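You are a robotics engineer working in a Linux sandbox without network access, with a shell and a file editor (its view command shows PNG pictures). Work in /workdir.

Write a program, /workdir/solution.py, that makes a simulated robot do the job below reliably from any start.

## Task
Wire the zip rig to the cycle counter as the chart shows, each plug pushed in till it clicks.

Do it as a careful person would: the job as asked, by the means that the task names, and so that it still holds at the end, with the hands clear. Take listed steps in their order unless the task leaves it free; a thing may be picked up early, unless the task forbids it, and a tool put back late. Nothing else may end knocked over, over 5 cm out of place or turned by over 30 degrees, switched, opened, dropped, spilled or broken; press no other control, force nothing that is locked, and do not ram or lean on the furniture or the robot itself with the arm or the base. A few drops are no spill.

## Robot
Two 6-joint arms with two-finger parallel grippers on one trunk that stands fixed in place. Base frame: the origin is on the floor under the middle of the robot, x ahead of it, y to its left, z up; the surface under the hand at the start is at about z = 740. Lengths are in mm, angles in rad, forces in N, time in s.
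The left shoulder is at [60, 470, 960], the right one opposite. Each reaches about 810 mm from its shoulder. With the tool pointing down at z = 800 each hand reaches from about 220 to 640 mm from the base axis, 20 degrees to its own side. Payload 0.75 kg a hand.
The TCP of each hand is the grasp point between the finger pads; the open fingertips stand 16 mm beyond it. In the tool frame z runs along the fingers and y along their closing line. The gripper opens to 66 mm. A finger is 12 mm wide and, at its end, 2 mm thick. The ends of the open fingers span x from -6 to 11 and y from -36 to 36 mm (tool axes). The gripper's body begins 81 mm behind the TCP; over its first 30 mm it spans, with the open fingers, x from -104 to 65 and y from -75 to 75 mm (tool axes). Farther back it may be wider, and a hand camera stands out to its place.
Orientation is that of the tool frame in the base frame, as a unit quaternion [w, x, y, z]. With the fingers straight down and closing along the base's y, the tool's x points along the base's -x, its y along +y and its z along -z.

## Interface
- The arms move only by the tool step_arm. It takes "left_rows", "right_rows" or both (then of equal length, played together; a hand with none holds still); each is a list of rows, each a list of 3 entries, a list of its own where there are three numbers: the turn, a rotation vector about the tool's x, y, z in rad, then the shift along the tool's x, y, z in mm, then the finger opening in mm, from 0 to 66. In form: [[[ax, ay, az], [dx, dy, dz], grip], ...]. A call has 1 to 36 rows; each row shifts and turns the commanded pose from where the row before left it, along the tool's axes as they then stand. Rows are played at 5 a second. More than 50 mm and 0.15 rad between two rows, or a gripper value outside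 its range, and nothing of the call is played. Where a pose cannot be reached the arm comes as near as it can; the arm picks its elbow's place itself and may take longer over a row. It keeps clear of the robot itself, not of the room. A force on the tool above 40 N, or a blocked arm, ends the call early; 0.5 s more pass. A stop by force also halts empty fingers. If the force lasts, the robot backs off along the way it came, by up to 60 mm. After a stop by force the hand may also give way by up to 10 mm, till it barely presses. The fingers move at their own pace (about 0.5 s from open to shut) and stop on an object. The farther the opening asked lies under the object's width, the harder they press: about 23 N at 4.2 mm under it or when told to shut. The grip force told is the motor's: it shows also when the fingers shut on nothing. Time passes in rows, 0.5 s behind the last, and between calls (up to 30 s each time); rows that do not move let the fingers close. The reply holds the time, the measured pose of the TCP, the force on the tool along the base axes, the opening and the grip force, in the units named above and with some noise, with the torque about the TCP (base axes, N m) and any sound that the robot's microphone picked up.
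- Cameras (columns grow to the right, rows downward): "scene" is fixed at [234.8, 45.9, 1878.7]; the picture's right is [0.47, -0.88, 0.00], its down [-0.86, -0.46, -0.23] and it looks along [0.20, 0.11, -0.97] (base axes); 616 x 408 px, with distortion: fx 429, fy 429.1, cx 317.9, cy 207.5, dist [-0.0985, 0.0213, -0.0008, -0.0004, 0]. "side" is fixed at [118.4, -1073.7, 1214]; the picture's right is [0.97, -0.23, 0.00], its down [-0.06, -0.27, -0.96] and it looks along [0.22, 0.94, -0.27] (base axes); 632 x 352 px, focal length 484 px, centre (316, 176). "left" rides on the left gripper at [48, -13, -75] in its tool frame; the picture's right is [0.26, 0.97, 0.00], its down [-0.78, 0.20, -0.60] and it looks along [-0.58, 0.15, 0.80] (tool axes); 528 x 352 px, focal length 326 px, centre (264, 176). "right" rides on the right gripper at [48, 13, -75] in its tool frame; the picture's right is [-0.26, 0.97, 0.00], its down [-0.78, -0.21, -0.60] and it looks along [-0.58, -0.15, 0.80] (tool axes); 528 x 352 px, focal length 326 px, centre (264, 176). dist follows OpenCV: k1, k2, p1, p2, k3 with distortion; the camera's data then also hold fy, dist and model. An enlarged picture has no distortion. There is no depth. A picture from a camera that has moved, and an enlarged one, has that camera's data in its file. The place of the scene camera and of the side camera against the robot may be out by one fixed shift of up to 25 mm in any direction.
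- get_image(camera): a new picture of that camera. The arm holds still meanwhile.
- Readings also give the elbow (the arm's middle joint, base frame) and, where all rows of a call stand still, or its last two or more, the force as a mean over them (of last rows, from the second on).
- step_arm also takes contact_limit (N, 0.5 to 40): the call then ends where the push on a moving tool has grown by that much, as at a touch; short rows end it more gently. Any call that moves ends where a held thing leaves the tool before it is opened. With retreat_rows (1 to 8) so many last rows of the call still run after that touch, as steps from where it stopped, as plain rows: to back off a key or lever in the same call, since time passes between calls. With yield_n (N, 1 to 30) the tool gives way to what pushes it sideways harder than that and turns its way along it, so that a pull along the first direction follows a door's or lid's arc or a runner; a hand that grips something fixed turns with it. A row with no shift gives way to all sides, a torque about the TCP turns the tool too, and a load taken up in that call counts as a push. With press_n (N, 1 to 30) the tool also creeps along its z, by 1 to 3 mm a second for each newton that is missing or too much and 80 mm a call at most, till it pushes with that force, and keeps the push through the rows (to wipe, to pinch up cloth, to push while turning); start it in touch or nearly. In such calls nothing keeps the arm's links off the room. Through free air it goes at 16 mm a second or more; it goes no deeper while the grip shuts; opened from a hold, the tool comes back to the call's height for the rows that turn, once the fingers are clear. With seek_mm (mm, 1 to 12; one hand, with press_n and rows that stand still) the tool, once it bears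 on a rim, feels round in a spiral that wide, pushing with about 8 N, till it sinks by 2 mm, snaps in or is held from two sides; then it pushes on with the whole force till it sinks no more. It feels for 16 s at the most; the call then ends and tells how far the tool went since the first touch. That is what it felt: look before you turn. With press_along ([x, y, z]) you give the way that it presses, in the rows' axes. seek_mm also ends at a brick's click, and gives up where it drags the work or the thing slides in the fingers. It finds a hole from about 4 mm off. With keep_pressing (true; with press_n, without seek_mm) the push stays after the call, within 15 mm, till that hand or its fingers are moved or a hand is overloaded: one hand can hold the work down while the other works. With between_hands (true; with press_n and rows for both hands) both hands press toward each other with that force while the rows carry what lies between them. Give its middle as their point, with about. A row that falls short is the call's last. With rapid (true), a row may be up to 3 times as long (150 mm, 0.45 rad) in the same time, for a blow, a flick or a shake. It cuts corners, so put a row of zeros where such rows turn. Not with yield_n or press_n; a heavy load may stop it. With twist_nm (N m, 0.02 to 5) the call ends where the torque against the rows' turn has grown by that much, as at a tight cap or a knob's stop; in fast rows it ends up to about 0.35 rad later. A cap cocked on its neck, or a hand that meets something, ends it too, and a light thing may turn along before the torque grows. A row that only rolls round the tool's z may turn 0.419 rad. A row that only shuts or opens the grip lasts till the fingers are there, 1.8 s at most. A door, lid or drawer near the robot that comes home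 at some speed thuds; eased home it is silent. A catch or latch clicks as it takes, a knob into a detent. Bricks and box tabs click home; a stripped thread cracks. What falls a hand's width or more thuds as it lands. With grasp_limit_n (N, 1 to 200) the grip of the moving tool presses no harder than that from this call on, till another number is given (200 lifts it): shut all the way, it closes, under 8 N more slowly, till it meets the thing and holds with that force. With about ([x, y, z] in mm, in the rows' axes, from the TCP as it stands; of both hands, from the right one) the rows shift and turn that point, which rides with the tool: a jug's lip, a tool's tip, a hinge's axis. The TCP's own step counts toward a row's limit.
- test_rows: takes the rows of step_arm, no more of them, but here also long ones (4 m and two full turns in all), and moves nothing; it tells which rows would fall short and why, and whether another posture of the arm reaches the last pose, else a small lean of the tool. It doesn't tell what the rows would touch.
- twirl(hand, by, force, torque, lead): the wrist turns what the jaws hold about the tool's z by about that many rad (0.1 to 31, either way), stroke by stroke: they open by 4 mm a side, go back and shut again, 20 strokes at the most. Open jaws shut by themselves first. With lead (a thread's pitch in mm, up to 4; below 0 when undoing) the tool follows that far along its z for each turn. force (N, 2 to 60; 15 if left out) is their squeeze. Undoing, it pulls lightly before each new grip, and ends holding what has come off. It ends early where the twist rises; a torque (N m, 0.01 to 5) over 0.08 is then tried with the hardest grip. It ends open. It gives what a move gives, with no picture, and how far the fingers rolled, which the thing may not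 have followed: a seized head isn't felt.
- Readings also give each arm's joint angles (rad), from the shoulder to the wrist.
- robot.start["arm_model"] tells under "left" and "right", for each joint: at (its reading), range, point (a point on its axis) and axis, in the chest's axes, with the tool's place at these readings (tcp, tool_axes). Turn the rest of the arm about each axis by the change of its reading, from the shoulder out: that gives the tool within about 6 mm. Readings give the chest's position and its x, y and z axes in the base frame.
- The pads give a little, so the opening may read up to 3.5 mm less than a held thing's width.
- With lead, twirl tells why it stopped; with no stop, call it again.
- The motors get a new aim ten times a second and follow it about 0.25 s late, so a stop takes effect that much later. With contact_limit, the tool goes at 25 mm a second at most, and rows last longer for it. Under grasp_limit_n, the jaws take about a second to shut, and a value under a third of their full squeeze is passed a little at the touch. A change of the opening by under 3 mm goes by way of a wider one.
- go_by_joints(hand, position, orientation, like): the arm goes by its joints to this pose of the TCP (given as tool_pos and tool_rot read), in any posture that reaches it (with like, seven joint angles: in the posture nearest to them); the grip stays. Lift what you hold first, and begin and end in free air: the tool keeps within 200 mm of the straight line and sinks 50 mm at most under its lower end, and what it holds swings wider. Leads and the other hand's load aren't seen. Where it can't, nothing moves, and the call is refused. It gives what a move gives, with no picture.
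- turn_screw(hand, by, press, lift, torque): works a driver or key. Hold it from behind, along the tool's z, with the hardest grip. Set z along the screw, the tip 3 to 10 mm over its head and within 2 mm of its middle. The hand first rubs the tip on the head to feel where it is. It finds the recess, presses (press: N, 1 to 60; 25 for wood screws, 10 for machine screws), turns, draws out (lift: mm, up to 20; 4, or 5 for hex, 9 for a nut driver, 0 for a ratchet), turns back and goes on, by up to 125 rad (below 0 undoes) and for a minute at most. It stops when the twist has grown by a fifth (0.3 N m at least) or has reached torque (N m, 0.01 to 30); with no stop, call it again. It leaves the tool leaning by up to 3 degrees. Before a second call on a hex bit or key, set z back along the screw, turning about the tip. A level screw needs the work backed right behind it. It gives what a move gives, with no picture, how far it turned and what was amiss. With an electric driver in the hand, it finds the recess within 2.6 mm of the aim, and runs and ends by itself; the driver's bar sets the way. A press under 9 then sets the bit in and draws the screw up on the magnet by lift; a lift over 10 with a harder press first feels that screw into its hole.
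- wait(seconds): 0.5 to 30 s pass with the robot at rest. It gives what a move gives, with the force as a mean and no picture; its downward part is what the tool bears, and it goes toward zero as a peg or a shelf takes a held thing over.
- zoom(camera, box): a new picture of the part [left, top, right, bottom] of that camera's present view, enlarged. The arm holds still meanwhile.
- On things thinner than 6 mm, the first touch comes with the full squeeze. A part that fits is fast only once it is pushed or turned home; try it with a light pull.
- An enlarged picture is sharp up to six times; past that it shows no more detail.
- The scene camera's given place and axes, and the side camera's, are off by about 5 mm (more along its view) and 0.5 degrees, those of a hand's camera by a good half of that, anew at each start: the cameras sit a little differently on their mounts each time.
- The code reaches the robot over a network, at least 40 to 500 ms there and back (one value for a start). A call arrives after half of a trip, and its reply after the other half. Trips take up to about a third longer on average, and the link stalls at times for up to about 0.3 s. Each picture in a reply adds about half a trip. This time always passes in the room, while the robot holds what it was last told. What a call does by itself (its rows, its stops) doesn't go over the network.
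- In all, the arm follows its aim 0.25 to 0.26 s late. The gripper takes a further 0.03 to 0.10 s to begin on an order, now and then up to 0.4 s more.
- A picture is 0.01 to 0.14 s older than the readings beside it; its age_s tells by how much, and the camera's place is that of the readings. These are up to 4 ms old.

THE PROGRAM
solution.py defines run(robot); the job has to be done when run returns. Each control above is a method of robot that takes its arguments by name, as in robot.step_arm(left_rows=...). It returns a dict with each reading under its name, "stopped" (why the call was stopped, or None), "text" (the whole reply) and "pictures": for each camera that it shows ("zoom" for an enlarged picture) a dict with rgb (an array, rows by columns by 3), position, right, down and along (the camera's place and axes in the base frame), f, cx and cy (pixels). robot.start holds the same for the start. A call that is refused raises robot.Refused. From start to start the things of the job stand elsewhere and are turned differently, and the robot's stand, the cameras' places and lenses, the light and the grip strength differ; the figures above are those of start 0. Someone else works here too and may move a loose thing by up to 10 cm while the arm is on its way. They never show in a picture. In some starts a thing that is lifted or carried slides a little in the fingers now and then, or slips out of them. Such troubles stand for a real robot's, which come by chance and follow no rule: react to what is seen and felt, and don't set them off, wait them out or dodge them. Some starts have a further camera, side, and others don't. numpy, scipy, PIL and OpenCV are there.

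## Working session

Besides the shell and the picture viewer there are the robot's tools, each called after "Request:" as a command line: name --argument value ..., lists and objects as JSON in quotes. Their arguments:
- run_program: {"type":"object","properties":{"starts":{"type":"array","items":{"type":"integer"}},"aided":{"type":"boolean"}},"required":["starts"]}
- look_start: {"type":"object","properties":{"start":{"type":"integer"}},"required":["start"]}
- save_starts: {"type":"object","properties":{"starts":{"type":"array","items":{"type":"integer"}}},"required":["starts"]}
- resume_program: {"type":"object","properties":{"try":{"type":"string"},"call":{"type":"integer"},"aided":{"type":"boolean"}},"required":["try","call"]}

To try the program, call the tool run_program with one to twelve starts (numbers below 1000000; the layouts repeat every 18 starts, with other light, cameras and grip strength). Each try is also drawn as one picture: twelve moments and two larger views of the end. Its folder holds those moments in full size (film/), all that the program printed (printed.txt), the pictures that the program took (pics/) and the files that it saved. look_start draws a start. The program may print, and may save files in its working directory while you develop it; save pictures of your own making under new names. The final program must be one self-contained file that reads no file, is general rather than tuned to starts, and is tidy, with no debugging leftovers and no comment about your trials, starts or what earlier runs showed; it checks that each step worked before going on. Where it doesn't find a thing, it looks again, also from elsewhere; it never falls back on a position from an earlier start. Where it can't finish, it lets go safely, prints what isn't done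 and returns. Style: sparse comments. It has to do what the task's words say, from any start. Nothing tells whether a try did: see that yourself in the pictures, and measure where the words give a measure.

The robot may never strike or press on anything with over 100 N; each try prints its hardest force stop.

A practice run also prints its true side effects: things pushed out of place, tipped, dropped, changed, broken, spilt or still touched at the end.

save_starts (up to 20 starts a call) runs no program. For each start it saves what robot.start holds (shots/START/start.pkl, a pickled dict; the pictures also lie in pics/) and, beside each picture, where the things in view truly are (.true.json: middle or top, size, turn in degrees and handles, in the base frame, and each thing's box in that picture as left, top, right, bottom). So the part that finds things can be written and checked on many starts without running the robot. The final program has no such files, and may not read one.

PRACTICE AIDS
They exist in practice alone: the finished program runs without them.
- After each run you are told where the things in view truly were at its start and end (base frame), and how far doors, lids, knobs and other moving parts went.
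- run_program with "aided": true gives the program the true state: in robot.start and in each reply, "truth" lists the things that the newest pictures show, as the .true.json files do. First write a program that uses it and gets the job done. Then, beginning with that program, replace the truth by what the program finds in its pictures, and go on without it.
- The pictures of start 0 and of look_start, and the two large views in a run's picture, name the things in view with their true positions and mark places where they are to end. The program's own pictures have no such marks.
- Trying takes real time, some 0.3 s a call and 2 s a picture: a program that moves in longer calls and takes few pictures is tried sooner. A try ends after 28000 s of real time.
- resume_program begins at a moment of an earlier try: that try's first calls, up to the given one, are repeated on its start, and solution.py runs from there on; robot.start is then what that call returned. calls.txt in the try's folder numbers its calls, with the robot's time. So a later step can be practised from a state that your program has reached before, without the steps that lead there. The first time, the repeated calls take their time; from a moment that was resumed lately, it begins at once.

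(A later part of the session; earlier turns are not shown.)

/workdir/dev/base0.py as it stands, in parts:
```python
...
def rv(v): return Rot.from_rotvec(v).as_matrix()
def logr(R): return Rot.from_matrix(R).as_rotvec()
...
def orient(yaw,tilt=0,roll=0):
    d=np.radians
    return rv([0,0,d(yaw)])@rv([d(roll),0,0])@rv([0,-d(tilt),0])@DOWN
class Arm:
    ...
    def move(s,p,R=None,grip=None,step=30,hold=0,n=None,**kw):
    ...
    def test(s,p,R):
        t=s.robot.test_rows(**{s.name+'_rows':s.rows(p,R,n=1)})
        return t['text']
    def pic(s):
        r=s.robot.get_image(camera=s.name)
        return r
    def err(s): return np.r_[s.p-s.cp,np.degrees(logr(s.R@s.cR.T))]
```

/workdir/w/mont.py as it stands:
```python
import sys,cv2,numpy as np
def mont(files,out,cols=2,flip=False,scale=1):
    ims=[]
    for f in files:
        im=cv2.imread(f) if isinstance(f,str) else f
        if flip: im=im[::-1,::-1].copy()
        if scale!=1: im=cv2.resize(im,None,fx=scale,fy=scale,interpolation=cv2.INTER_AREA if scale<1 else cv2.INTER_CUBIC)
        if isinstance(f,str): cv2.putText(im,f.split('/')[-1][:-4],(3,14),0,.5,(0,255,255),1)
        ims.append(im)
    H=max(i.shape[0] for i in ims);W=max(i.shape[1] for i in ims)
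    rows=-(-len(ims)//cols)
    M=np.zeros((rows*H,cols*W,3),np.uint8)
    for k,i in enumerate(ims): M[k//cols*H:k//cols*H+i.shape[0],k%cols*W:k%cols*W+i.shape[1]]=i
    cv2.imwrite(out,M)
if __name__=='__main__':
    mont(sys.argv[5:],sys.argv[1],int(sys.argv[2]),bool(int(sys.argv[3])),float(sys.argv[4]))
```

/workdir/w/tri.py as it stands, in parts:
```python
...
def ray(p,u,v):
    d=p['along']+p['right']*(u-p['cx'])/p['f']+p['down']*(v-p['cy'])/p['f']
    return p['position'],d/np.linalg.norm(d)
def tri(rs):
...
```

```bash
cd /workdir; cut -c1-170 runs/003_start0/printed.txt | head -33; grep -E "^[12][0-9]0 " runs/003_start0/printed.txt | sed -e 's/left hand would fall short: row 1 (row 1: //g' -e 's/no clear[^"]*//g'; python3 w/mont.py w/m.png 3 1 1 $(ls runs/003_start0/pics/*left.png | sed -n '2,8p;13,15p') $(ls runs/003_start0/pics/*right.png | sed -n '4p;8p')
```

```text
[-1.3 -0.4  0.  -0.1  0.   0. ] [-4.4  1.5 -1.5]
[-2.3 -0.3 -0.2 -0.   0.1  0. ] [-5.8  1.7 -3.2]
[-3.  -0.3 -0.2 -0.   0.1  0. ] [-7.9  3.  -3.2]
[-2.9 -0.7 -0.8 -0.   0.1  0. ] [-9.4  4.4 -4.4]
[-3.  -0.6 -0.1 -0.   0.  -0.1] [-9.1  3.7 -4.5]
[-3.5 -0.7 -0.6 -0.   0.1 -0.1] [-8.6  3.7 -3.6]
[-2.1 -0.9 -0.6 -0.   0.1 -0.1] [-4.   1.7 -1.2]
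[-1.  -0.9 -0.5 -0.   0.1 -0.1] [-1.7  0.9 -0.9]
[ 0.2 -0.9 -0.5 -0.   0.  -0.1] [ 2.8 -2.   1.2]
[ 1.2 -0.8 -0.6 -0.   0.  -0.1] [ 5.9 -3.   2.2]
[ 2.1 -0.7 -0.6 -0.   0.1 -0.1] [ 7.6 -4.6  3.7]
[ 2.3 -0.3 -1.4  0.1  0.1 -0.1] [ 8.4 -3.5  3.1]
[ 1.6  0.1 -2.6  0.1  0.2 -0.1] [ 9.4 -3.4  2.8]
[ 1.5  0.1 -2.6  0.1  0.2 -0.1] [ 8.9 -4.   2.8]
[ 1.3  0.2 -2.7  0.1  0.2 -0.1] [ 8.1 -3.3  3. ]
[ 1.2  0.2 -2.7  0.1  0.2 -0.1] [ 8.3 -4.   2.3]
((400, 300, 900), (0, 30, 0)) left [402.5 300.3 904.9] err [ 2.5  0.3  4.9 -0.2 -0.9  0.4] F [ 1.4 -0.3  3.7]
((480, 300, 820), (0, 30, 0)) left [476.1 299.2 820.5] err [-3.9 -0.8  0.5  0.1 -0.  -0.1] F [-6.4  2.4  4.8]
((500, 380, 790), (0, 30, 0)) left [504.  379.6 796.4] err [ 4.  -0.4  6.4 -0.3 -0.9  0.4] F [ 0.9 -1.8  1.2]
((500, 300, 790), (0, 30, 0)) left [500.4 302.9 791.8] err [ 0.4  2.9  1.8  0.2 -0.   0.2] F [-5.9  3.8  3.2]
((500, 220, 790), (0, 30, 0)) left [499.5 223.2 791.5] err [-0.5  3.2  1.5  0.6 -0.1 -0.1] F [-7.7  5.7  3.2]
((500, 80, 790), (0, 30, -10)) left [500.2  84.7 788.7] err [ 0.2  4.7 -1.3  1.   0.   0.1] F [-7.8  9.2  3.2]
((500, 0, 790), (0, 30, -25)) left [501.1   5.8 786.9] err [ 1.1  5.8 -3.1  1.   0.1  0.3] F [-7.  10.2  3.8]
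((500, 80, 790), (0, 30, -10)) left [499.9  80.3 779. ] err [ -0.1   0.3 -11.    0.7   0.5  -0. ] F [ 8.8 -9.1 -5.9]
((500, 220, 790), (0, 30, 0)) left [499.5 218.8 783.9] err [-0.5 -1.2 -6.1  0.4  0.6  0.2] F [ 8.2 -6.7 -6.4]
((500, 300, 790), (0, 30, 0)) left [501.2 298.3 786. ] err [ 1.2 -1.7 -4.   0.1  0.6  0.4] F [ 7.8 -4.  -5.7]
((400, 300, 900), (0, 30, 0)) left [403.8 301.7 899. ] err [ 3.8  1.7 -1.  -0.  -0.   0.5] F [ 7.  -5.  -2.8]
((400, 450, 900), (90, 30, 0)) left [398.5 448.2 901. ] err [-1.5 -1.8  1.   0.1 -0.1 -0.5] F [-8.1  3.1 -0.3]
((350, 450, 950), (90, 0, 0)) left [353.3 447.3 949.5] err [ 3.3 -2.7 -0.5 -0.6 -0.4 -0.2] F [ 9.1 -1.4  0.5]
((400, 450, 800), (90, 30, 0)) left [400.3 450.9 802. ] err [ 0.3  0.9  2.  -0.2 -0.2  0. ] F [-6.6  3.1  2.6]
((400, 300, 900), (0, 30, 0)) left [399.7 304.4 895.2] err [-0.3  4.4 -4.8  0.6  0.6  0.3] F [ 1.1 -0.6 -4.9]
150 250 [(0, "left hand would fall short: row 1 (row 1: the arm would meet the robot's body; short by 110.0 mm and 0.593 rad; no clear posture reaches the last pose"), (1
150 450 [(0, "left hand would fall short: row 1 (row 1: the arm would meet the robot's body; short by 123.0 mm and 0.593 rad; no clear posture reaches the last pose"), (1
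150 250 [(0, "the arm would meet the robot's body; short by 110.0 mm and 0.593 rad; "), (15, "the arm would meet the robot's body; short by 97.0 mm and 0.524 rad; "), (30, "the arm would meet the robot's body; short by 86.0 mm and 0.489 rad; ")]
150 450 [(0, "the arm would meet the robot's body; short by 123.0 mm and 0.593 rad; "), (15, "the arm would meet the robot's body; short by 108.0 mm and 0.541 rad; "), (30, "the arm would meet the robot's body; short by 96.0 mm and 0.489 rad; ")]
170 250 [(0, "the arm would meet the robot's body; short by 93.0 mm and 0.541 rad; "), (15, "the arm would meet the robot's body; short by 80.0 mm and 0.454 rad; "), (30, "the arm would meet the robot's body; short by 66.0 mm and 0.384 rad; ")]
170 450 [(0, "the arm would meet the robot's body; short by 106.0 mm and 0.541 rad; "), (15, "the arm would meet the robot's body; short by 91.0 mm and 0.471 rad; "), (30, "the arm would meet the robot's body; short by 74.0 mm and 0.384 rad; ")]
190 250 [(0, "the arm would meet the robot's body; short by 73.0 mm and 0.436 rad; "), (15, "the arm would meet the robot's body; short by 60.0 mm and 0.367 rad; "), (30, "the arm would meet the robot's body; short by 42.0 mm and 0.279 rad; ")]
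190 450 [(0, "the arm would meet the robot's body; short by 83.0 mm and 0.436 rad; "), (15, "the arm would meet the robot's body; short by 68.0 mm and 0.367 rad; "), (30, "the arm would meet the robot's body; short by 49.0 mm and 0.279 rad; ")]
210 250 [(0, "the arm would meet the robot's body; short by 45.0 mm and 0.297 rad; "), (15, "the arm would meet the robot's body; short by 28.0 mm and 0.175 rad; "), (30, "the arm would meet the robot's body; short by 4.0 mm and 0.017 rad; ")]
210 450 [(0, "the arm would meet the robot's body; short by 53.0 mm and 0.297 rad; "), (15, "the arm would meet the robot's body; short by 31.0 mm and 0.175 rad; "), (30, "the arm would meet the robot's body; short by 4.0 mm and 0.017 rad; ")]
230 250 [(0, "the arm would meet the robot's body; short by 35.0 mm and 0.244 rad; "), (15, "the arm would meet the robot's body; short by 3.0 mm and 0.017 rad; "), (30, 'every row is in reach')]
230 450 [(0, "the arm would meet the robot's body; short by 43.0 mm and 0.244 rad; "), (15, "the arm would meet the robot's body; short by 5.0 mm and 0.035 rad; "), (30, 'every row is in reach')]
```

View /workdir/w/m.png

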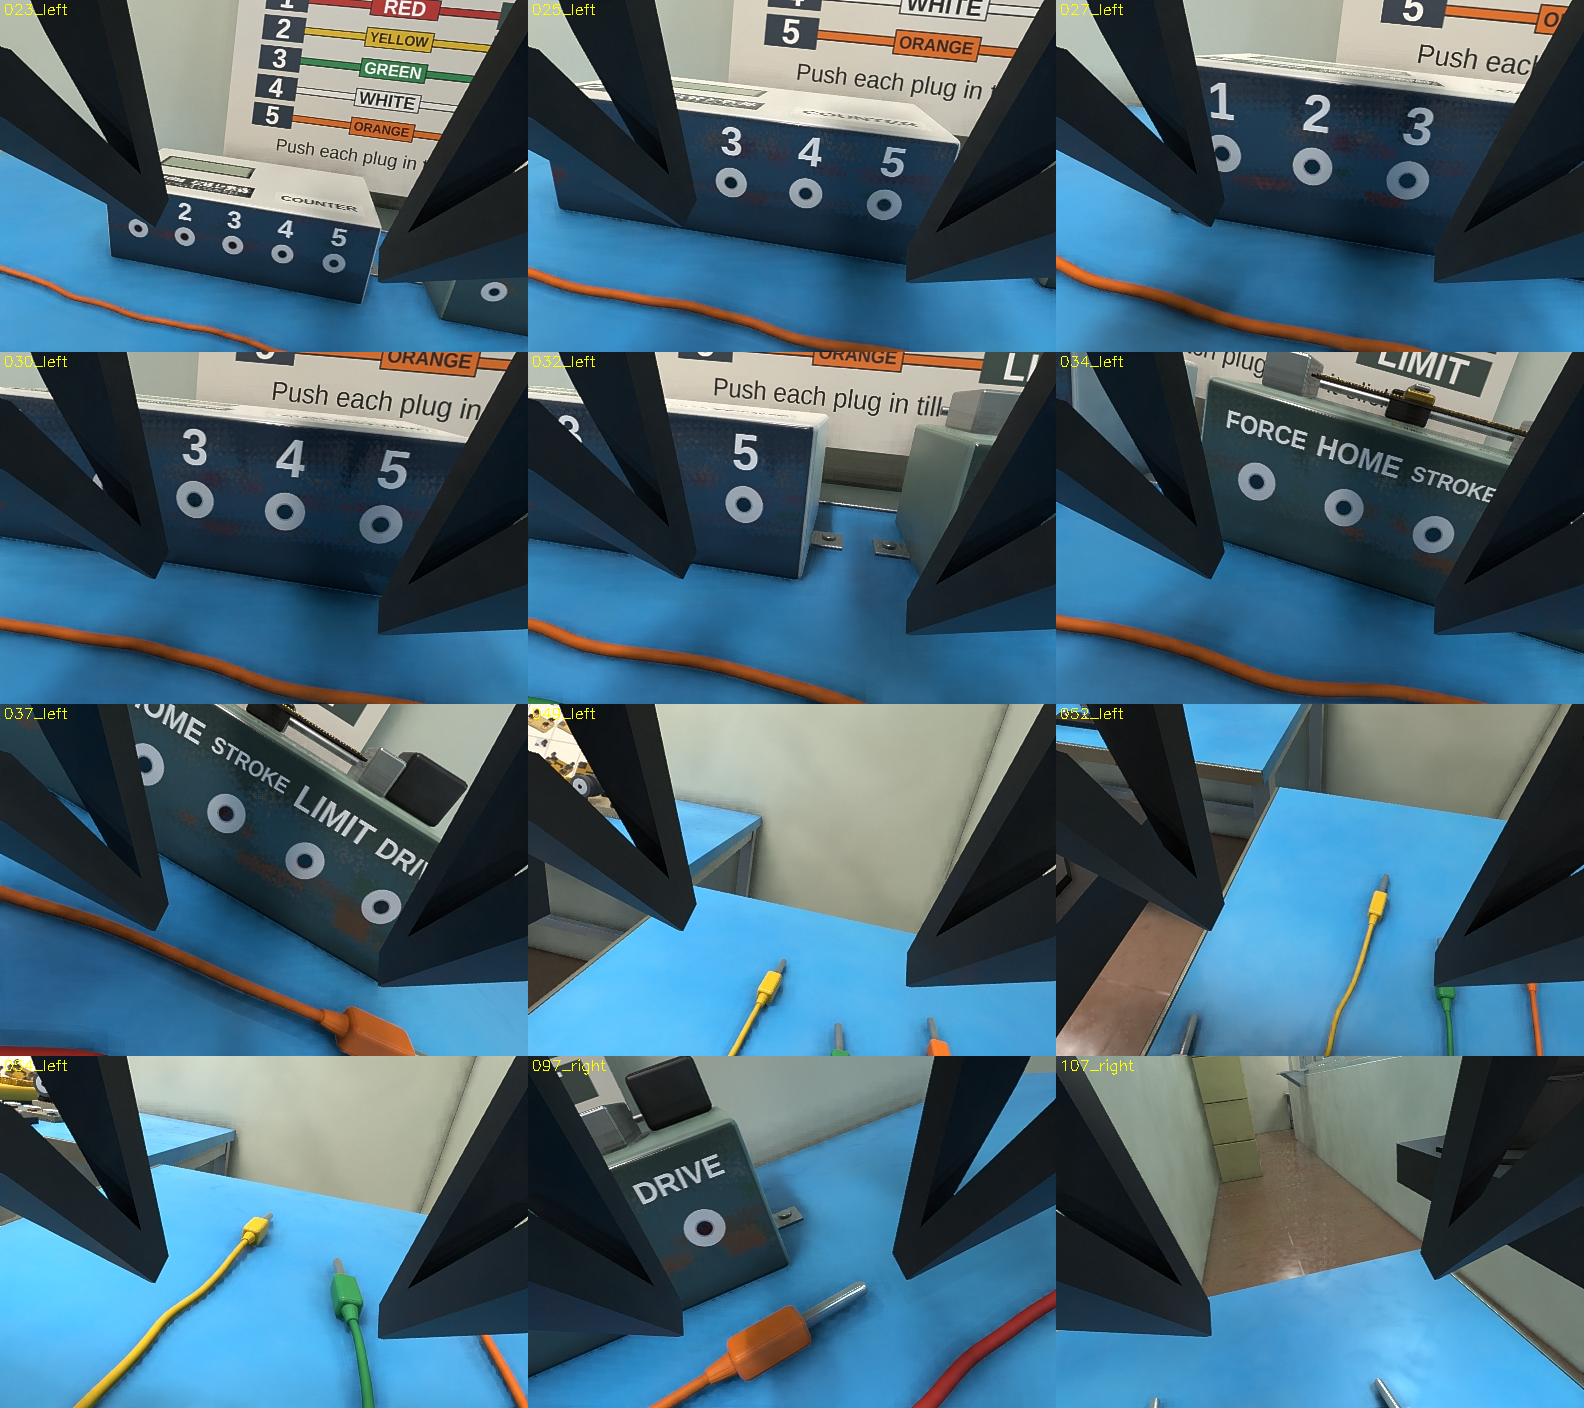

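```bash
cd /workdir; cat > w/cal1.py <<'EOF'
import sys,pickle,numpy as np,cv2
sys.path.insert(0,'dev')
from base0 import *
from scipy.optimize import least_squares
np.set_printoptions(precision=2,suppress=True,linewidth=170)
def ell_err(c,e):
    (x,y),(a,b),t=e;t=np.radians(t)
    d=c.reshape(-1,2)-[x,y]
    u=(d@[np.cos(t),np.sin(t)])/(a/2);v=(d@[-np.sin(t),np.cos(t)])/(b/2)
    return np.sqrt(np.mean((np.hypot(u,v)-1)**2))
def rings(rgb):
    g=cv2.resize(rgb[...,0],None,fx=2,fy=2,interpolation=cv2.INTER_CUBIC)
    g=cv2.GaussianBlur(g,(0,0),1.0)
    f=[]
    for th in (35,45,58,72,90,110,130,155):
        cs,h=cv2.findContours((g>th).astype(np.uint8),cv2.RETR_CCOMP,cv2.CHAIN_APPROX_NONE)
        for i,c in enumerate(cs):
            k=h[0][i][2]
            if h[0][i][3]>=0 or k<0 or len(c)<25 or len(c)>900: continue
            kids=[]
            while k>=0: kids.append(cs[k]);k=h[0][k][0]
            c2=max(kids,key=len)
            if len(c2)<8: continue
            e=cv2.fitEllipse(c);e2=cv2.fitEllipse(c2)
            ra=np.sqrt(e2[1][0]*e2[1][1]/e[1][0]/e[1][1])
            er=ell_err(c,e)
            if er<.04 and .25<ra<.56 and np.hypot(*np.subtract(e[0],e2[0]))<.08*max(e[1]):
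                f.append((e[0][0]/2-.25,e[0][1]/2-.25,max(e[1])/2,min(e[1])/2,ra,er))
    out=[]
    while f:
        a=f[0];grp=[b for b in f if np.hypot(a[0]-b[0],a[1]-b[1])<3];f=[b for b in f if b not in grp]
        out.append(np.median(grp,0))
    return np.array(out).reshape(-1,6)
if __name__=='__main__':
  D=pickle.load(open('runs/003_start0/e1.pkl','rb'))
  for d in D:
    r=rings(d['pic']['rgb']);p=d['pic']
    print(d['tag'],d['hand'])
    for x in r:
        v=p['along']+p['right']*(x[0]-p['cx'])/p['f']+p['down']*(x[1]-p['cy'])/p['f']
        print('   ',x,p['position']+v*p['f']*18/x[2])
  print(D[0]['keys'])
EOF
python3 w/cal1.py
```

```text
((400, 300, 900), (0, 30, 0)) left
    [245.1   97.55  22.3   18.61   0.4    0.02] [541.62 299.99 784.78]
    [193.45  88.27  22.74  18.92   0.41   0.01] [543.95 258.74 786.77]
    [294.72 106.43  21.51  17.87   0.41   0.02] [543.01 342.1  779.98]
    [389.27 123.1   20.84  15.74   0.43   0.03] [536.91 425.73 776.63]
    [342.65 114.97  21.05  17.19   0.42   0.02] [541.25 384.41 777.42]
    [33.33 59.77 26.33 18.87  0.43  0.01] [531.42 152.86 805.48]
((480, 300, 820), (0, 30, 0)) left
    [249.74 158.22  33.32  30.     0.4    0.01] [553.55 303.57 781.89]
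    [171.11 146.79  34.79  30.05   0.42   0.01] [553.59 262.29 785.07]
    [324.21 168.99  32.41  28.17   0.41   0.01] [551.14 345.28 779.82]
((500, 380, 790), (0, 30, 0)) left
    [175.51 171.1   42.67  38.22   0.41   0.01] [556.06 351.15 784.81]
    [271.04 185.06  39.88  37.07   0.41   0.01] [557.9  393.02 780.98]
((500, 300, 790), (0, 30, 0)) left
    [242.58 191.96  40.14  37.78   0.4    0.01] [557.31 304.42 780.81]
    [146.36 179.19  43.29  37.92   0.41   0.01] [554.29 263.59 784.79]
    [332.44 204.06  39.24  34.77   0.41   0.01] [553.33 345.74 779.47]
((500, 220, 790), (0, 30, 0)) left
    [311.25 199.08  38.83  35.25   0.41   0.01] [555.37 256.59 777.94]
((500, 80, 790), (0, 30, -10)) left
    [235.42 249.74  22.46  21.75   0.54   0.02] [683.32  99.95 776.93]
    [239.63 195.84  39.18  37.29   0.41   0.01] [561.57  83.96 778.19]
    [149.87 169.01  41.61  36.49   0.41   0.01] [557.61  43.34 782.13]
    [326.71 222.03  39.23  35.15   0.42   0.01] [557.05 125.44 777.45]
((500, 0, 790), (0, 30, -25)) left
    [301.25 242.11  40.53  37.33   0.4    0.01] [559.33  36.93 779.57]
    [222.27 194.58  38.79  36.72   0.42   0.01] [565.56  -4.57 779.75]
    [146.19 148.66  40.09  33.92   0.41   0.01] [560.95 -43.93 783.55]
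((500, 80, 790), (0, 30, -10)) left
    [237.96 275.94  23.63  22.34   0.54   0.02] [677.02 102.68 784.77]
    [242.34 219.31  40.13  39.23   0.4    0.01] [561.43  84.04 777.7 ]
    [150.79 192.01  42.78  38.07   0.4    0.01] [556.8   43.47 781.44]
    [331.31 246.09  40.87  36.48   0.41   0.01] [554.73 124.57 777.57]
    [339.43 305.58  20.71  17.69   0.54   0.02] [703.53 197.98 776.8 ]
    [122.89 242.32  17.89  15.58   0.55   0.02] [772.07  -8.16 776.51]
((500, 220, 790), (0, 30, 0)) left
    [318.02 217.44  39.86  35.92   0.41   0.01] [553.9  256.   778.17]
((500, 300, 790), (0, 30, 0)) left
    [249.54 206.52  40.53  38.65   0.41   0.01] [558.63 304.31 780.23]
    [151.87 193.62  43.9   38.9    0.41   0.01] [555.25 263.05 784.13]
    [340.55 218.63  40.12  35.18   0.42   0.01] [552.79 345.05 779.51]
((400, 300, 900), (0, 30, 0)) left
    [240.85 105.13  22.56  19.19   0.39   0.01] [541.79 300.16 784.87]
    [188.49  96.08  23.04  19.07   0.42   0.01] [544.04 258.97 786.95]
    [291.01 113.78  21.6   18.02   0.41   0.01] [544.53 342.53 779.12]
    [339.5  122.11  21.14  17.29   0.43   0.02] [542.4  385.   776.78]
((400, 450, 900), (90, 30, 0)) left
((350, 450, 950), (90, 0, 0)) left
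((400, 450, 800), (90, 30, 0)) left
((400, 300, 900), (0, 30, 0)) left
    [183.44 104.66  22.94  18.86   0.42   0.01] [543.29 259.7  787.4 ]
    [235.64 112.83  22.31  18.73   0.4    0.01] [542.56 300.86 784.25]
    [333.91 128.18  21.2   17.32   0.41   0.02] [540.1  384.63 778.47]
    [285.63 120.58  21.46  17.86   0.42   0.02] [544.19 343.08 779.31]
((400, -80, 900), (0, 30, 10)) right
    [443.33  58.92  25.52  17.85   0.4    0.01] [522.01  47.43 811.07]
    [343.85 100.88  23.15  17.88   0.41   0.02] [537.76 -23.1  802.9 ]
    [296.15 120.98  21.68  17.65   0.43   0.02] [550.   -62.02 796.12]
    [495.71  36.91  26.61  17.21   0.44   0.01] [515.99  80.44 814.09]
    [484.63 340.77  18.51  15.09   0.56   0.02] [ 711.73   35.22 1006.35]
((480, -80, 820), (0, 30, 10)) right
    [315.85 152.69  34.28  29.61   0.41   0.01] [553.7  -62.17 789.03]
((500, -90, 790), (0, 30, 10)) right
    [350.88 179.66  41.72  37.04   0.42   0.01] [552.28 -63.   787.03]
((500, 0, 790), (0, 30, 25)) right
    [266.28 218.15  40.69  37.95   0.41   0.01] [556.02 -15.76 786.23]
    [188.45 273.85  42.7   35.72   0.43   0.01] [551.04 -55.83 788.88]
    [343.13 163.28  41.2   36.37   0.42   0.01] [552.87  25.53 786.5 ]
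    [495.07  54.58  45.94  31.46   0.42   0.01] [536.44  95.01 790.8 ]
((500, -90, 790), (0, 30, 10)) right
    [355.8  205.28  42.75  39.02   0.42   0.01] [551.99 -62.39 786.18]
((400, -80, 900), (0, 30, 10)) right
    [441.51  64.42  25.66  18.25   0.41   0.01] [524.45  49.64 808.32]
    [340.47 106.44  23.08  18.24   0.41   0.02] [542.07 -21.42 799.25]
    [494.64  42.3   27.13  17.74   0.43   0.02] [515.66  80.89 812.94]
    [292.01 126.61  21.8   18.02   0.44   0.02] [552.46 -61.43 793.88]
((400, -180, 900), (-90, 30, 0)) right
((400, -200, 950), (-90, 0, 0)) right
((400, -200, 800), (-90, 30, 0)) right
((400, -80, 900), (0, 30, 10)) right
    [292.06 128.9   21.6   18.06   0.44   0.01] [553.35 -61.27 793.36]
    [340.35 108.78  22.63  18.     0.44   0.01] [545.34 -20.39 797.2 ]
    [494.21  44.67  26.51  17.61   0.45   0.02] [519.35  84.52 810.38]
['stopped', 'text', 'taken', 'truth', 'pictures']
```

```bash
cd /workdir; cat > w/cal2.py <<'EOF'
import sys,pickle,numpy as np,cv2
sys.path.insert(0,'dev');sys.path.insert(0,'w')
from base0 import *
from cal1 import rings
from scipy.optimize import least_squares
np.set_printoptions(precision=2,suppress=True,linewidth=170)
D=pickle.load(open('runs/003_start0/e1.pkl','rb'))
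S=pickle.load(open('shots/0/start.pkl','rb'))
J=[0,1,3,4,5,6]
def fk(hand,q):
    m=S['arm_model'][hand];R=np.eye(3);t=np.array([0,0,960.])
    for j in J:
        Rj=rv(np.array(m['axis'][j])/np.linalg.norm(m['axis'][j])*(q[j]-m['at'][j]));c=np.array(m['point'][j])
        t=t+R@(c-Rj@c);R=R@Rj
    return t+R@m['tcp'],R@np.array(m['tool_axes']).T
for d in D[:25:3]:
    p,R=fk(d['hand'],d['q']);P=d['pic']
    C=np.c_[P['right'],P['down'],P['along']]
    print(p-d['p'],np.degrees(logr(R@d['R'].T)),d['R'].T@(P['position']-d['p']),(d['R'].T@C).T.ravel().round(3).tolist())
obs=[]
for d in D:
    P=d['pic']
    for x in rings(P['rgb']):
        if x[4]>.48: continue
        v=P['along']+P['right']*(x[0]-P['cx'])/P['f']+P['down']*(x[1]-P['cy'])/P['f']
        X=P['position']+v*P['f']*19.5/x[2]
        ys=np.r_[395-45*np.arange(5),81-45*np.arange(5)]
        if d['hand']=='right': X[1]-=25
        obs.append((d,int(np.argmin(abs(ys-X[1]))),x))
def cam(d,par):
    P=d['pic'];q=d['q'].copy();p0,R0=fk(d['hand'],q)
    q[J]+=np.radians(par[:6]);p1,R1=fk(d['hand'],q)
    dR=R1@R0.T
    return p1+dR@(P['position']-p0)+R1@par[6:9],dR@np.c_[P['right'],P['down'],P['along']]
def sock(b,k):
    x,y,a=b[k//5*3:k//5*3+3];a=np.radians(a);s=90-45*(k%5)
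    return np.array([x-np.sin(a)*s,y+np.cos(a)*s,780])
def res(v,prior=True):
    o=[]
    for d,k,x in obs:
        c,C=cam(d,v[6:15] if d['hand']=='left' else v[15:24])
        X=C.T@(sock(v,k)-c);o+=[326.3*X[0]/X[2]+264-.5-x[0],326.3*X[1]/X[2]+176-.5-x[1]]
    return np.r_[o,v[6:]/3] if prior else np.array(o).reshape(-1,2)
r=least_squares(res,np.r_[570,305,0,570,-9,0,np.zeros(18)],loss='soft_l1')
print(r.x[:6],r.x[6:15],r.x[15:])
for (d,k,x),e in zip(obs,res(r.x,False)): print(d['tag'],d['hand'][0],k,e)
EOF
python3 w/cal2.py
```

```text
[-0.15  0.16 -0.54] [ 0.    0.16 -0.02] [ 48.44 -12.59 -74.89] [0.255, 0.967, 0.002, -0.777, 0.206, -0.595, -0.575, 0.15, 0.804]
[-0.18 -0.16  0.25] [ 0.04 -0.01 -0.01] [ 48.66 -12.93 -75.17] [0.255, 0.967, 0.002, -0.776, 0.205, -0.596, -0.577, 0.151, 0.803]
[-0.16  0.22 -0.67] [-0.04  0.11  0.03] [ 48.53 -12.93 -74.82] [0.257, 0.966, 0.002, -0.776, 0.208, -0.596, -0.576, 0.152, 0.803]
[-0.38 -0.03 -0.51] [-0.08  0.08 -0.02] [ 48.47 -12.76 -75.04] [0.256, 0.967, 0.003, -0.776, 0.207, -0.596, -0.576, 0.15, 0.803]
[-0.14 -0.23 -0.13] [ 0.06  0.07 -0.06] [ 48.31 -12.16 -74.44] [0.253, 0.967, -0.002, -0.777, 0.202, -0.596, -0.577, 0.152, 0.803]
[-0.16 -0.56 -1.17] [-0.11  0.09 -0.12] [ 48.86  12.11 -74.68] [-0.257, 0.967, 0.002, -0.775, -0.205, -0.598, -0.577, -0.155, 0.802]
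[0.26 0.01 0.36] [ 0.07  0.07 -0.01] [ 48.48  12.18 -75.02] [-0.257, 0.966, 0.002, -0.776, -0.206, -0.596, -0.576, -0.154, 0.803]
[-0.24  0.32 -0.21] [ 0.04 -0.04  0.08] [ 47.63  12.05 -74.09] [-0.256, 0.967, -0.0, -0.776, -0.205, -0.597, -0.577, -0.153, 0.802]
[-0.59  0.29  0.42] [ 0.03  0.04 -0.02] [ 48.78  12.   -74.91] [-0.256, 0.967, 0.003, -0.776, -0.204, -0.597, -0.577, -0.155, 0.802]
[573.58 309.99   1.55 585.95   2.58  -2.12] [-0.8   0.2   0.05 -4.21 -0.34 -0.23 -1.25  0.72 -0.29] [-2.66 -0.29  0.48  0.96 -0.18  0.41  0.44 -1.99  1.26]
((400, 300, 900), (0, 30, 0)) l 2 [0.11 0.13]
((400, 300, 900), (0, 30, 0)) l 3 [0.02 0.33]
((400, 300, 900), (0, 30, 0)) l 1 [0.41 0.03]
((400, 300, 900), (0, 30, 0)) l 0 [-45.96  -8.19]
((400, 300, 900), (0, 30, 0)) l 0 [ 0.66 -0.06]
((400, 300, 900), (0, 30, 0)) l 5 [-49.63  -1.13]
((480, 300, 820), (0, 30, 0)) l 2 [-0.44  0.16]
((480, 300, 820), (0, 30, 0)) l 3 [-0.29  0.27]
((480, 300, 820), (0, 30, 0)) l 1 [-0.03  0.21]
((500, 380, 790), (0, 30, 0)) l 1 [1.28 1.5 ]
((500, 380, 790), (0, 30, 0)) l 0 [0.44 1.59]
((500, 300, 790), (0, 30, 0)) l 2 [-0.82 -0.04]
((500, 300, 790), (0, 30, 0)) l 3 [-0.39 -0.13]
((500, 300, 790), (0, 30, 0)) l 1 [-0.3   0.01]
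((500, 220, 790), (0, 30, 0)) l 3 [-0.43 -0.8 ]
((500, 80, 790), (0, 30, -10)) l 5 [0.16 3.55]
((500, 80, 790), (0, 30, -10)) l 6 [2.71 2.76]
((500, 80, 790), (0, 30, -10)) l 5 [-86.92 -22.65]
((500, 0, 790), (0, 30, -25)) l 6 [-0.26  0.62]
((500, 0, 790), (0, 30, -25)) l 7 [ 1.18 -0.17]
((500, 0, 790), (0, 30, -25)) l 8 [-0.28 -2.57]
((500, 80, 790), (0, 30, -10)) l 5 [0.22 3.2 ]
((500, 80, 790), (0, 30, -10)) l 6 [3.04 2.72]
((500, 80, 790), (0, 30, -10)) l 5 [-88.75 -23.57]
((500, 220, 790), (0, 30, 0)) l 3 [-0.43 -1.19]
((500, 300, 790), (0, 30, 0)) l 2 [-0.45 -0.74]
((500, 300, 790), (0, 30, 0)) l 3 [-0.25 -0.88]
((500, 300, 790), (0, 30, 0)) l 1 [ 0.27 -0.58]
((400, 300, 900), (0, 30, 0)) l 2 [0.26 0.24]
((400, 300, 900), (0, 30, 0)) l 3 [0.22 0.41]
((400, 300, 900), (0, 30, 0)) l 1 [0.56 0.16]
((400, 300, 900), (0, 30, 0)) l 0 [0.69 0.08]
((400, 300, 900), (0, 30, 0)) l 3 [0.4  0.22]
((400, 300, 900), (0, 30, 0)) l 2 [0.39 0.1 ]
((400, 300, 900), (0, 30, 0)) l 0 [ 0.8  -0.03]
((400, 300, 900), (0, 30, 0)) l 1 [0.66 0.1 ]
((400, -80, 900), (0, 30, 10)) r 6 [-0.06 -0.18]
((400, -80, 900), (0, 30, 10)) r 8 [-0.13 -0.17]
((400, -80, 900), (0, 30, 10)) r 9 [ 0.06 -0.26]
((400, -80, 900), (0, 30, 10)) r 5 [-0.25 -0.16]
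((480, -80, 820), (0, 30, 10)) r 9 [0.03 0.09]
((500, -90, 790), (0, 30, 10)) r 9 [0.06 0.25]
((500, 0, 790), (0, 30, 25)) r 8 [-0.13  0.08]
((500, 0, 790), (0, 30, 25)) r 9 [ 0.15 -0.17]
((500, 0, 790), (0, 30, 25)) r 7 [-0.02 -0.06]
((500, 0, 790), (0, 30, 25)) r 5 [ 0.22 -0.14]
((500, -90, 790), (0, 30, 10)) r 9 [-0.52  0.03]
((400, -80, 900), (0, 30, 10)) r 6 [0.14 0.1 ]
((400, -80, 900), (0, 30, 10)) r 8 [-0.    0.16]
((400, -80, 900), (0, 30, 10)) r 5 [0.05 0.16]
((400, -80, 900), (0, 30, 10)) r 9 [0.17 0.06]
((400, -80, 900), (0, 30, 10)) r 9 [ 0.25 -0.05]
((400, -80, 900), (0, 30, 10)) r 8 [0.01 0.05]
((400, -80, 900), (0, 30, 10)) r 5 [-0.06  0.09]
```

```bash
cd /workdir; sed -i "s/if d\['hand'\]=='right': X\[1\]-=25/X[1]-=25 if d['hand']=='right' else 8/" w/cal2.py; python3 w/cal2.py | sed -n '10,46p'
cat > dev/e2.py <<'EOF'
def proj(p,X):
    d=np.array(X)-p['position'];z=d@p['along']
    return p['cx']+p['f']*(d@p['right'])/z, p['cy']+p['f']*(d@p['down'])/z
def run(robot):
    L=Arm(robot,'left');R=Arm(robot,'right')
    out=[]
    def shot(a,tag,box=None):
        r=a.pic() if box is None else robot.zoom(camera=a.name,box=box)
        out.append(dict(tag=tag,hand=a.name,pic=list(r['pictures'].values())[0],q=a.q,p=a.p,R=a.R,truth=r.get('truth'),w=a.w))
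        print(tag,a.name,a.p,'err',a.err(),'F',a.F)
        return r
    R.move([330,-250,1000])
    def lim(o,y=400,z=757):
        lo,hi=140,330
        for _ in range(6):
            m=(lo+hi)/2
            if 'every' in L.test((m,y,z),orient(*o)): hi=m
            else: lo=m
        return hi
    L.move((350,400,900),orient(90))
    for t in (-30,-15,0,15,30):
        print('tilt',t,[(l,lim((90,t,l))) for l in (0,15,25,35)])
    print('high',[(z,lim((90,0,0),z=z)) for z in (780,800,830,860,890)])
    print('yaw0',[(t,lim((0,t,0))) for t in (-30,0,30)])
    print('yaw45',[(t,lim((45,t,0))) for t in (-30,0,30)])
    L.move((390,400,800),orient(0,20),hold=2);r=shot(L,'side')
    u,v=proj(r['pictures']['left'],(402,390,747))
    L.move((380,385,770),orient(0,0),hold=2);r=shot(L,'side')
    shot(L,'z',[130,10,430,210])
    L.move((390,385,850),orient(0,0));L.move((402,390,850),orient(99,0))
    L.move((402,390,790),orient(99,0),hold=2);shot(L,'top');shot(L,'z',[130,10,430,210])
    L.move((402,380,790),orient(99,30),hold=2);shot(L,'top');shot(L,'z',[130,10,430,210])
    for g in (50,40,30,24,14):
        L.move(L.cp,grip=g,hold=3);shot(L,g)
    pickle.dump(out,open('e2.pkl','wb'))
EOF
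cat dev/base0.py dev/e2.py > solution.py
```

```text
[573.58 309.99   1.55 585.95   2.58  -2.12] [-0.8   0.2   0.05 -4.21 -0.34 -0.23 -1.25  0.72 -0.29] [-2.66 -0.29  0.48  0.96 -0.18  0.41  0.44 -1.99  1.26]
((400, 300, 900), (0, 30, 0)) l 2 [0.11 0.13]
((400, 300, 900), (0, 30, 0)) l 3 [0.02 0.33]
((400, 300, 900), (0, 30, 0)) l 1 [0.41 0.03]
((400, 300, 900), (0, 30, 0)) l 0 [-45.96  -8.19]
((400, 300, 900), (0, 30, 0)) l 0 [ 0.66 -0.06]
((400, 300, 900), (0, 30, 0)) l 5 [-49.63  -1.13]
((480, 300, 820), (0, 30, 0)) l 2 [-0.44  0.16]
((480, 300, 820), (0, 30, 0)) l 3 [-0.29  0.27]
((480, 300, 820), (0, 30, 0)) l 1 [-0.03  0.21]
((500, 380, 790), (0, 30, 0)) l 1 [1.28 1.5 ]
((500, 380, 790), (0, 30, 0)) l 0 [0.44 1.59]
((500, 300, 790), (0, 30, 0)) l 2 [-0.82 -0.04]
((500, 300, 790), (0, 30, 0)) l 3 [-0.39 -0.13]
((500, 300, 790), (0, 30, 0)) l 1 [-0.3   0.01]
((500, 220, 790), (0, 30, 0)) l 3 [-0.43 -0.8 ]
((500, 80, 790), (0, 30, -10)) l 5 [0.16 3.55]
((500, 80, 790), (0, 30, -10)) l 6 [2.71 2.76]
((500, 80, 790), (0, 30, -10)) l 5 [-86.92 -22.65]
((500, 0, 790), (0, 30, -25)) l 6 [-0.26  0.62]
((500, 0, 790), (0, 30, -25)) l 7 [ 1.18 -0.17]
((500, 0, 790), (0, 30, -25)) l 8 [-0.28 -2.57]
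((500, 80, 790), (0, 30, -10)) l 5 [0.22 3.2 ]
((500, 80, 790), (0, 30, -10)) l 6 [3.04 2.72]
((500, 80, 790), (0, 30, -10)) l 5 [-88.75 -23.57]
((500, 220, 790), (0, 30, 0)) l 3 [-0.43 -1.19]
((500, 300, 790), (0, 30, 0)) l 2 [-0.45 -0.74]
((500, 300, 790), (0, 30, 0)) l 3 [-0.25 -0.88]
((500, 300, 790), (0, 30, 0)) l 1 [ 0.27 -0.58]
((400, 300, 900), (0, 30, 0)) l 2 [0.26 0.24]
((400, 300, 900), (0, 30, 0)) l 3 [0.22 0.41]
((400, 300, 900), (0, 30, 0)) l 1 [0.56 0.16]
((400, 300, 900), (0, 30, 0)) l 0 [0.69 0.08]
((400, 300, 900), (0, 30, 0)) l 3 [0.4  0.22]
((400, 300, 900), (0, 30, 0)) l 2 [0.39 0.1 ]
((400, 300, 900), (0, 30, 0)) l 0 [ 0.8  -0.03]
((400, 300, 900), (0, 30, 0)) l 1 [0.66 0.1 ]
```

Request:
run_program --starts '[0]' --aided true

```text
start 0: the program ran to its end; ended at 88 s after 211 calls; force stops 0; side effects: none; picture: runs/004_start0/film.png
truly, at the start (base frame, mm): red lead middle [449.0, 62.0, 744.0]; red plug middle [402.0, 390.0, 747.0], turned 9.0 degrees; red plug middle [505.0, -265.0, 747.0], turned -171.0 degrees; yellow lead middle [342.0, 285.0, 743.0]; yellow plug middle [388.0, 615.0, 747.0], turned -8.0 degrees; yellow plug middle [298.0, -45.0, 747.0], turned 173.0 degrees; green lead middle [455.0, 216.0, 743.0]; green plug middle [451.0, 545.0, 747.0], turned 3.0 degrees; green plug middle [432.0, -114.0, 747.0], turned -174.0 degrees; white lead middle [303.0, 101.0, 743.0]; white plug middle [258.0, 430.0, 747.0], turned 8.0 degrees; white plug middle [349.0, -229.0, 747.0], turned -172.0 degrees; orange lead middle [508.0, 246.0, 743.0]; orange plug middle [529.0, 578.0, 747.0], turned -4.0 degrees; orange plug middle [522.0, -85.0, 747.0], turned -171.0 degrees
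truly, at the end (base frame, mm): red lead middle [449.0, 62.0, 744.0]; red plug middle [402.0, 390.0, 747.0], turned 9.0 degrees; red plug middle [505.0, -265.0, 747.0], turned -171.0 degrees; yellow lead middle [342.0, 285.0, 743.0]; yellow plug middle [388.0, 615.0, 747.0], turned -8.0 degrees; yellow plug middle [298.0, -45.0, 747.0], turned 173.0 degrees; green lead middle [455.0, 216.0, 743.0]; green plug middle [451.0, 545.0, 747.0], turned 3.0 degrees; green plug middle [432.0, -114.0, 747.0], turned -174.0 degrees; white lead middle [303.0, 101.0, 743.0]; white plug middle [258.0, 430.0, 747.0], turned 8.0 degrees; white plug middle [349.0, -229.0, 747.0], turned -172.0 degrees; orange lead middle [508.0, 246.0, 743.0]; orange plug middle [529.0, 578.0, 747.0], turned -4.0 degrees; orange plug middle [522.0, -85.0, 747.0], turned -171.0 degrees
tilt -30 [(0, 246.875), (15, 232.03125), (25, 217.1875), (35, 208.28125)]
tilt -15 [(0, 246.875), (15, 220.15625), (25, 214.21875), (35, 208.28125)]
tilt 0 [(0, 246.875), (15, 220.15625), (25, 211.25), (35, 208.28125)]
tilt 15 [(0, 246.875), (15, 220.15625), (25, 214.21875), (35, 208.28125)]
tilt 30 [(0, 246.875), (15, 229.0625), (25, 214.21875), (35, 211.25)]
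high [(780, 235.0), (800, 229.0625), (830, 217.1875), (860, 205.3125), (890, 184.53125)]
yaw0 [(-30, 181.5625), (0, 229.0625), (30, 297.34375)]
yaw45 [(-30, 214.21875), (0, 237.96875), (30, 267.65625)]
side left [394.  397.2 805.1] err [ 4.  -2.8  5.1 -0.3 -0.6  0.3] F [-0.2 -1.4  3.4]
side left [379.5 383.  773.3] err [-0.5 -2.   3.3 -0.2 -0.1 -0.1] F [-7.5  1.4  3. ]
z left [379.5 383.  773.3] err [-0.5 -2.   3.3 -0.2 -0.1 -0.1] F [-7.5  1.4  3. ]
top left [407.  386.6 793.7] err [ 5.  -3.4  3.7 -0.2 -0.6 -0.2] F [0.3 0.  2.6]
z left [407.  386.6 793.7] err [ 5.  -3.4  3.7 -0.2 -0.6 -0.2] F [0.3 0.  2.6]
top left [402.6 381.9 791.8] err [ 0.6  1.9  1.8  0.  -0.2  0.3] F [-6.   4.4  2.6]
z left [402.6 381.9 791.8] err [ 0.6  1.9  1.8  0.  -0.2  0.3] F [-6.   4.4  2.6]
50 left [403.4 381.2 791.6] err [ 1.4  1.2  1.6 -0.1 -0.3  0.2] F [-4.4  1.7  1.5]
40 left [403.2 381.3 792.1] err [ 1.2  1.3  2.1  0.1 -0.1  0.3] F [-7.7  5.3  2.3]
30 left [404.1 380.4 791.2] err [ 2.1  0.4  1.2 -0.2 -0.3  0.2] F [-0.9  0.4  0.6]
24 left [403.6 380.6 791.4] err [ 1.6  0.6  1.4 -0.1 -0.2  0.4] F [-4.1  3.3  1.8]
14 left [403.4 380.8 792. ] err [ 1.4  0.8  2.  -0.1 -0.1  0.2] F [-6.8  3.9  1.8]
```

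```bash
cd /workdir; python3 w/mont.py w/m.png 3 1 1 $(ls runs/004_start0/pics/*.png | grep -v 000_)
```

```text
(no output)
```

View /workdir/w/m.png

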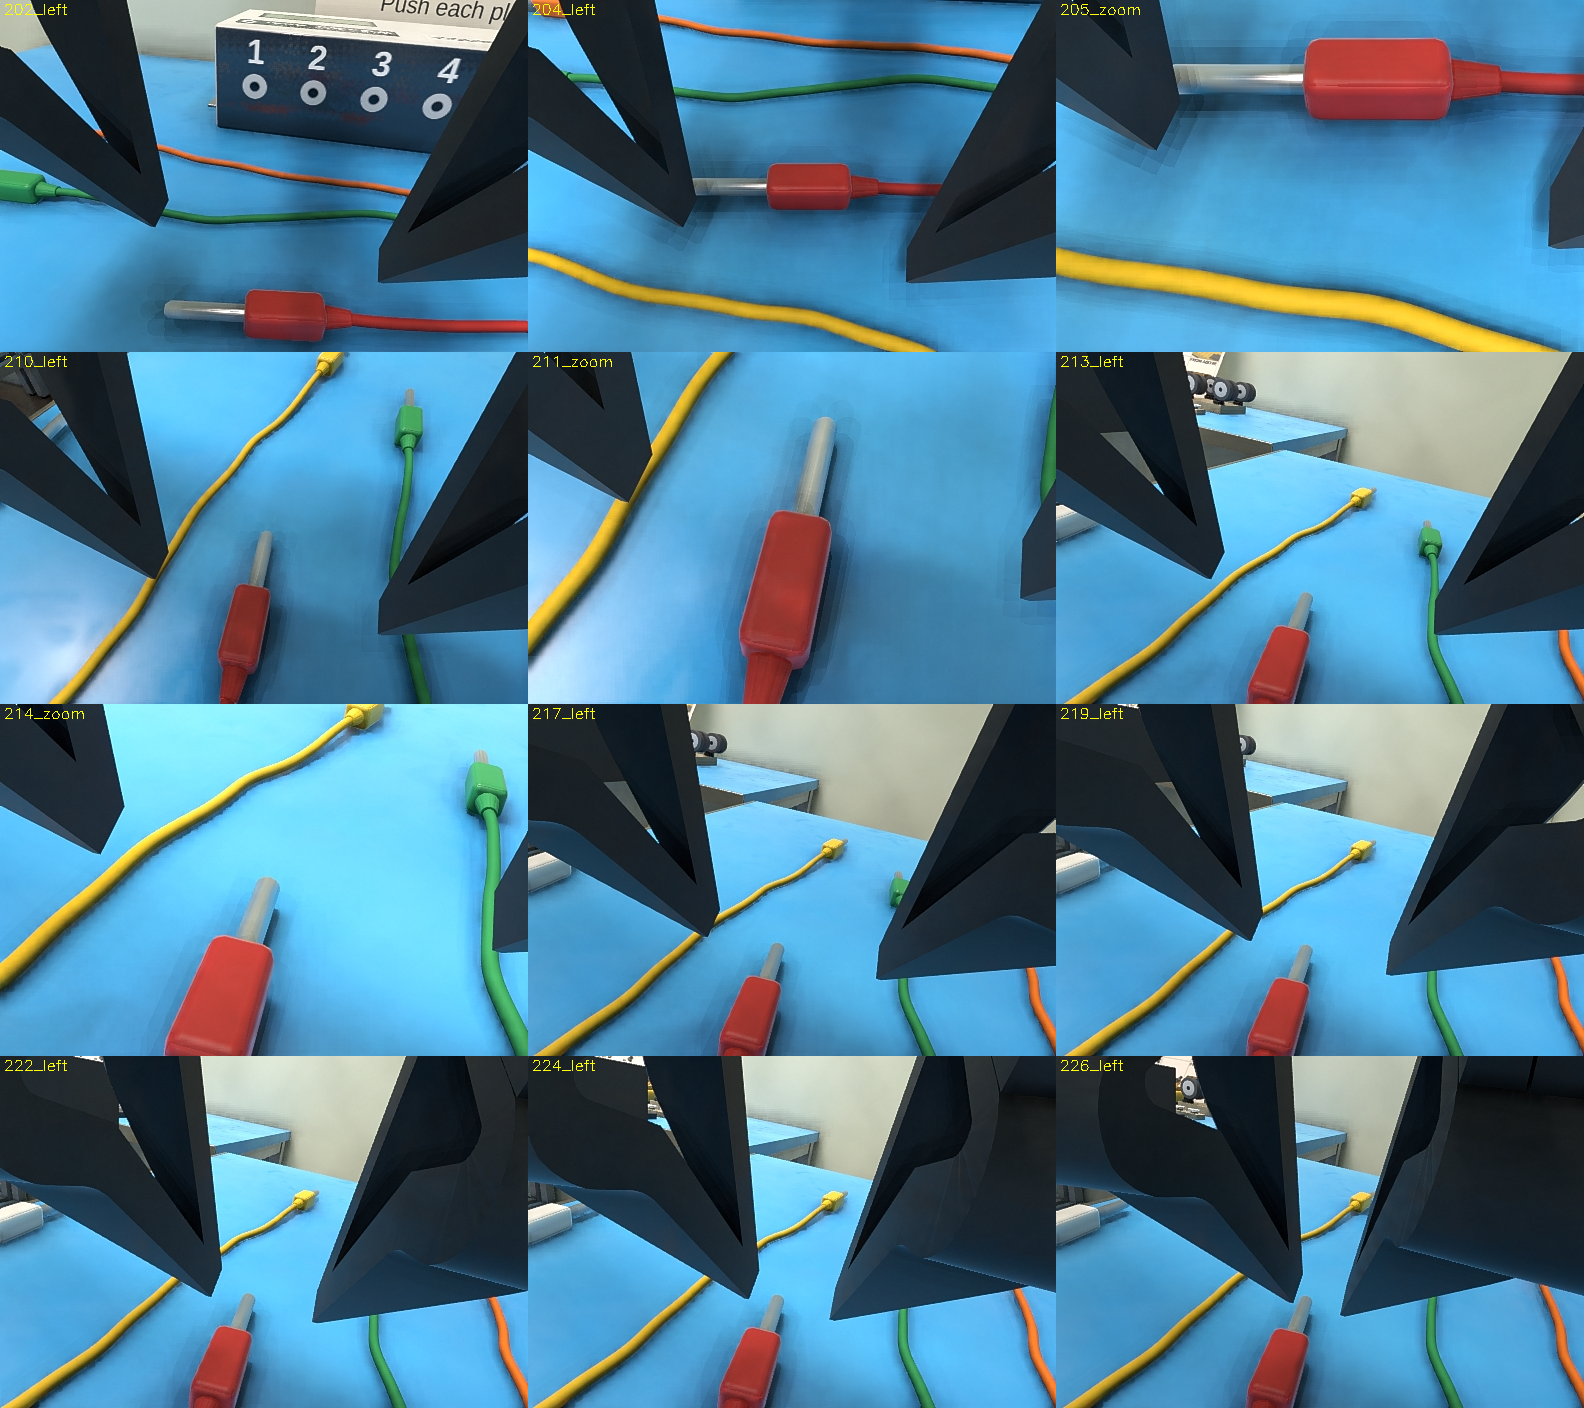

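```bash
cd /workdir; sed -i "s/X\[1\]-=25 if d\['hand'\]=='right' else 8/X[1]-=25 if d['hand']=='right' else -5/" w/cal2.py; python3 w/cal2.py | sed -n '10,46p' | awk 'NR==1 || NR%2==0'
```

```text
[573.58 309.99   1.55 585.95   2.58  -2.12] [-0.8   0.2   0.05 -4.21 -0.34 -0.23 -1.25  0.72 -0.29] [-2.66 -0.29  0.48  0.96 -0.18  0.41  0.44 -1.99  1.26]
((400, 300, 900), (0, 30, 0)) l 2 [0.11 0.13]
((400, 300, 900), (0, 30, 0)) l 1 [0.41 0.03]
((400, 300, 900), (0, 30, 0)) l 0 [ 0.66 -0.06]
((480, 300, 820), (0, 30, 0)) l 2 [-0.44  0.16]
((480, 300, 820), (0, 30, 0)) l 1 [-0.03  0.21]
((500, 380, 790), (0, 30, 0)) l 0 [0.44 1.59]
((500, 300, 790), (0, 30, 0)) l 3 [-0.39 -0.13]
((500, 220, 790), (0, 30, 0)) l 3 [-0.43 -0.8 ]
((500, 80, 790), (0, 30, -10)) l 6 [2.71 2.76]
((500, 0, 790), (0, 30, -25)) l 6 [-0.26  0.62]
((500, 0, 790), (0, 30, -25)) l 8 [-0.28 -2.57]
((500, 80, 790), (0, 30, -10)) l 6 [3.04 2.72]
((500, 220, 790), (0, 30, 0)) l 3 [-0.43 -1.19]
((500, 300, 790), (0, 30, 0)) l 3 [-0.25 -0.88]
((400, 300, 900), (0, 30, 0)) l 2 [0.26 0.24]
((400, 300, 900), (0, 30, 0)) l 1 [0.56 0.16]
((400, 300, 900), (0, 30, 0)) l 3 [0.4  0.22]
((400, 300, 900), (0, 30, 0)) l 0 [ 0.8  -0.03]
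```

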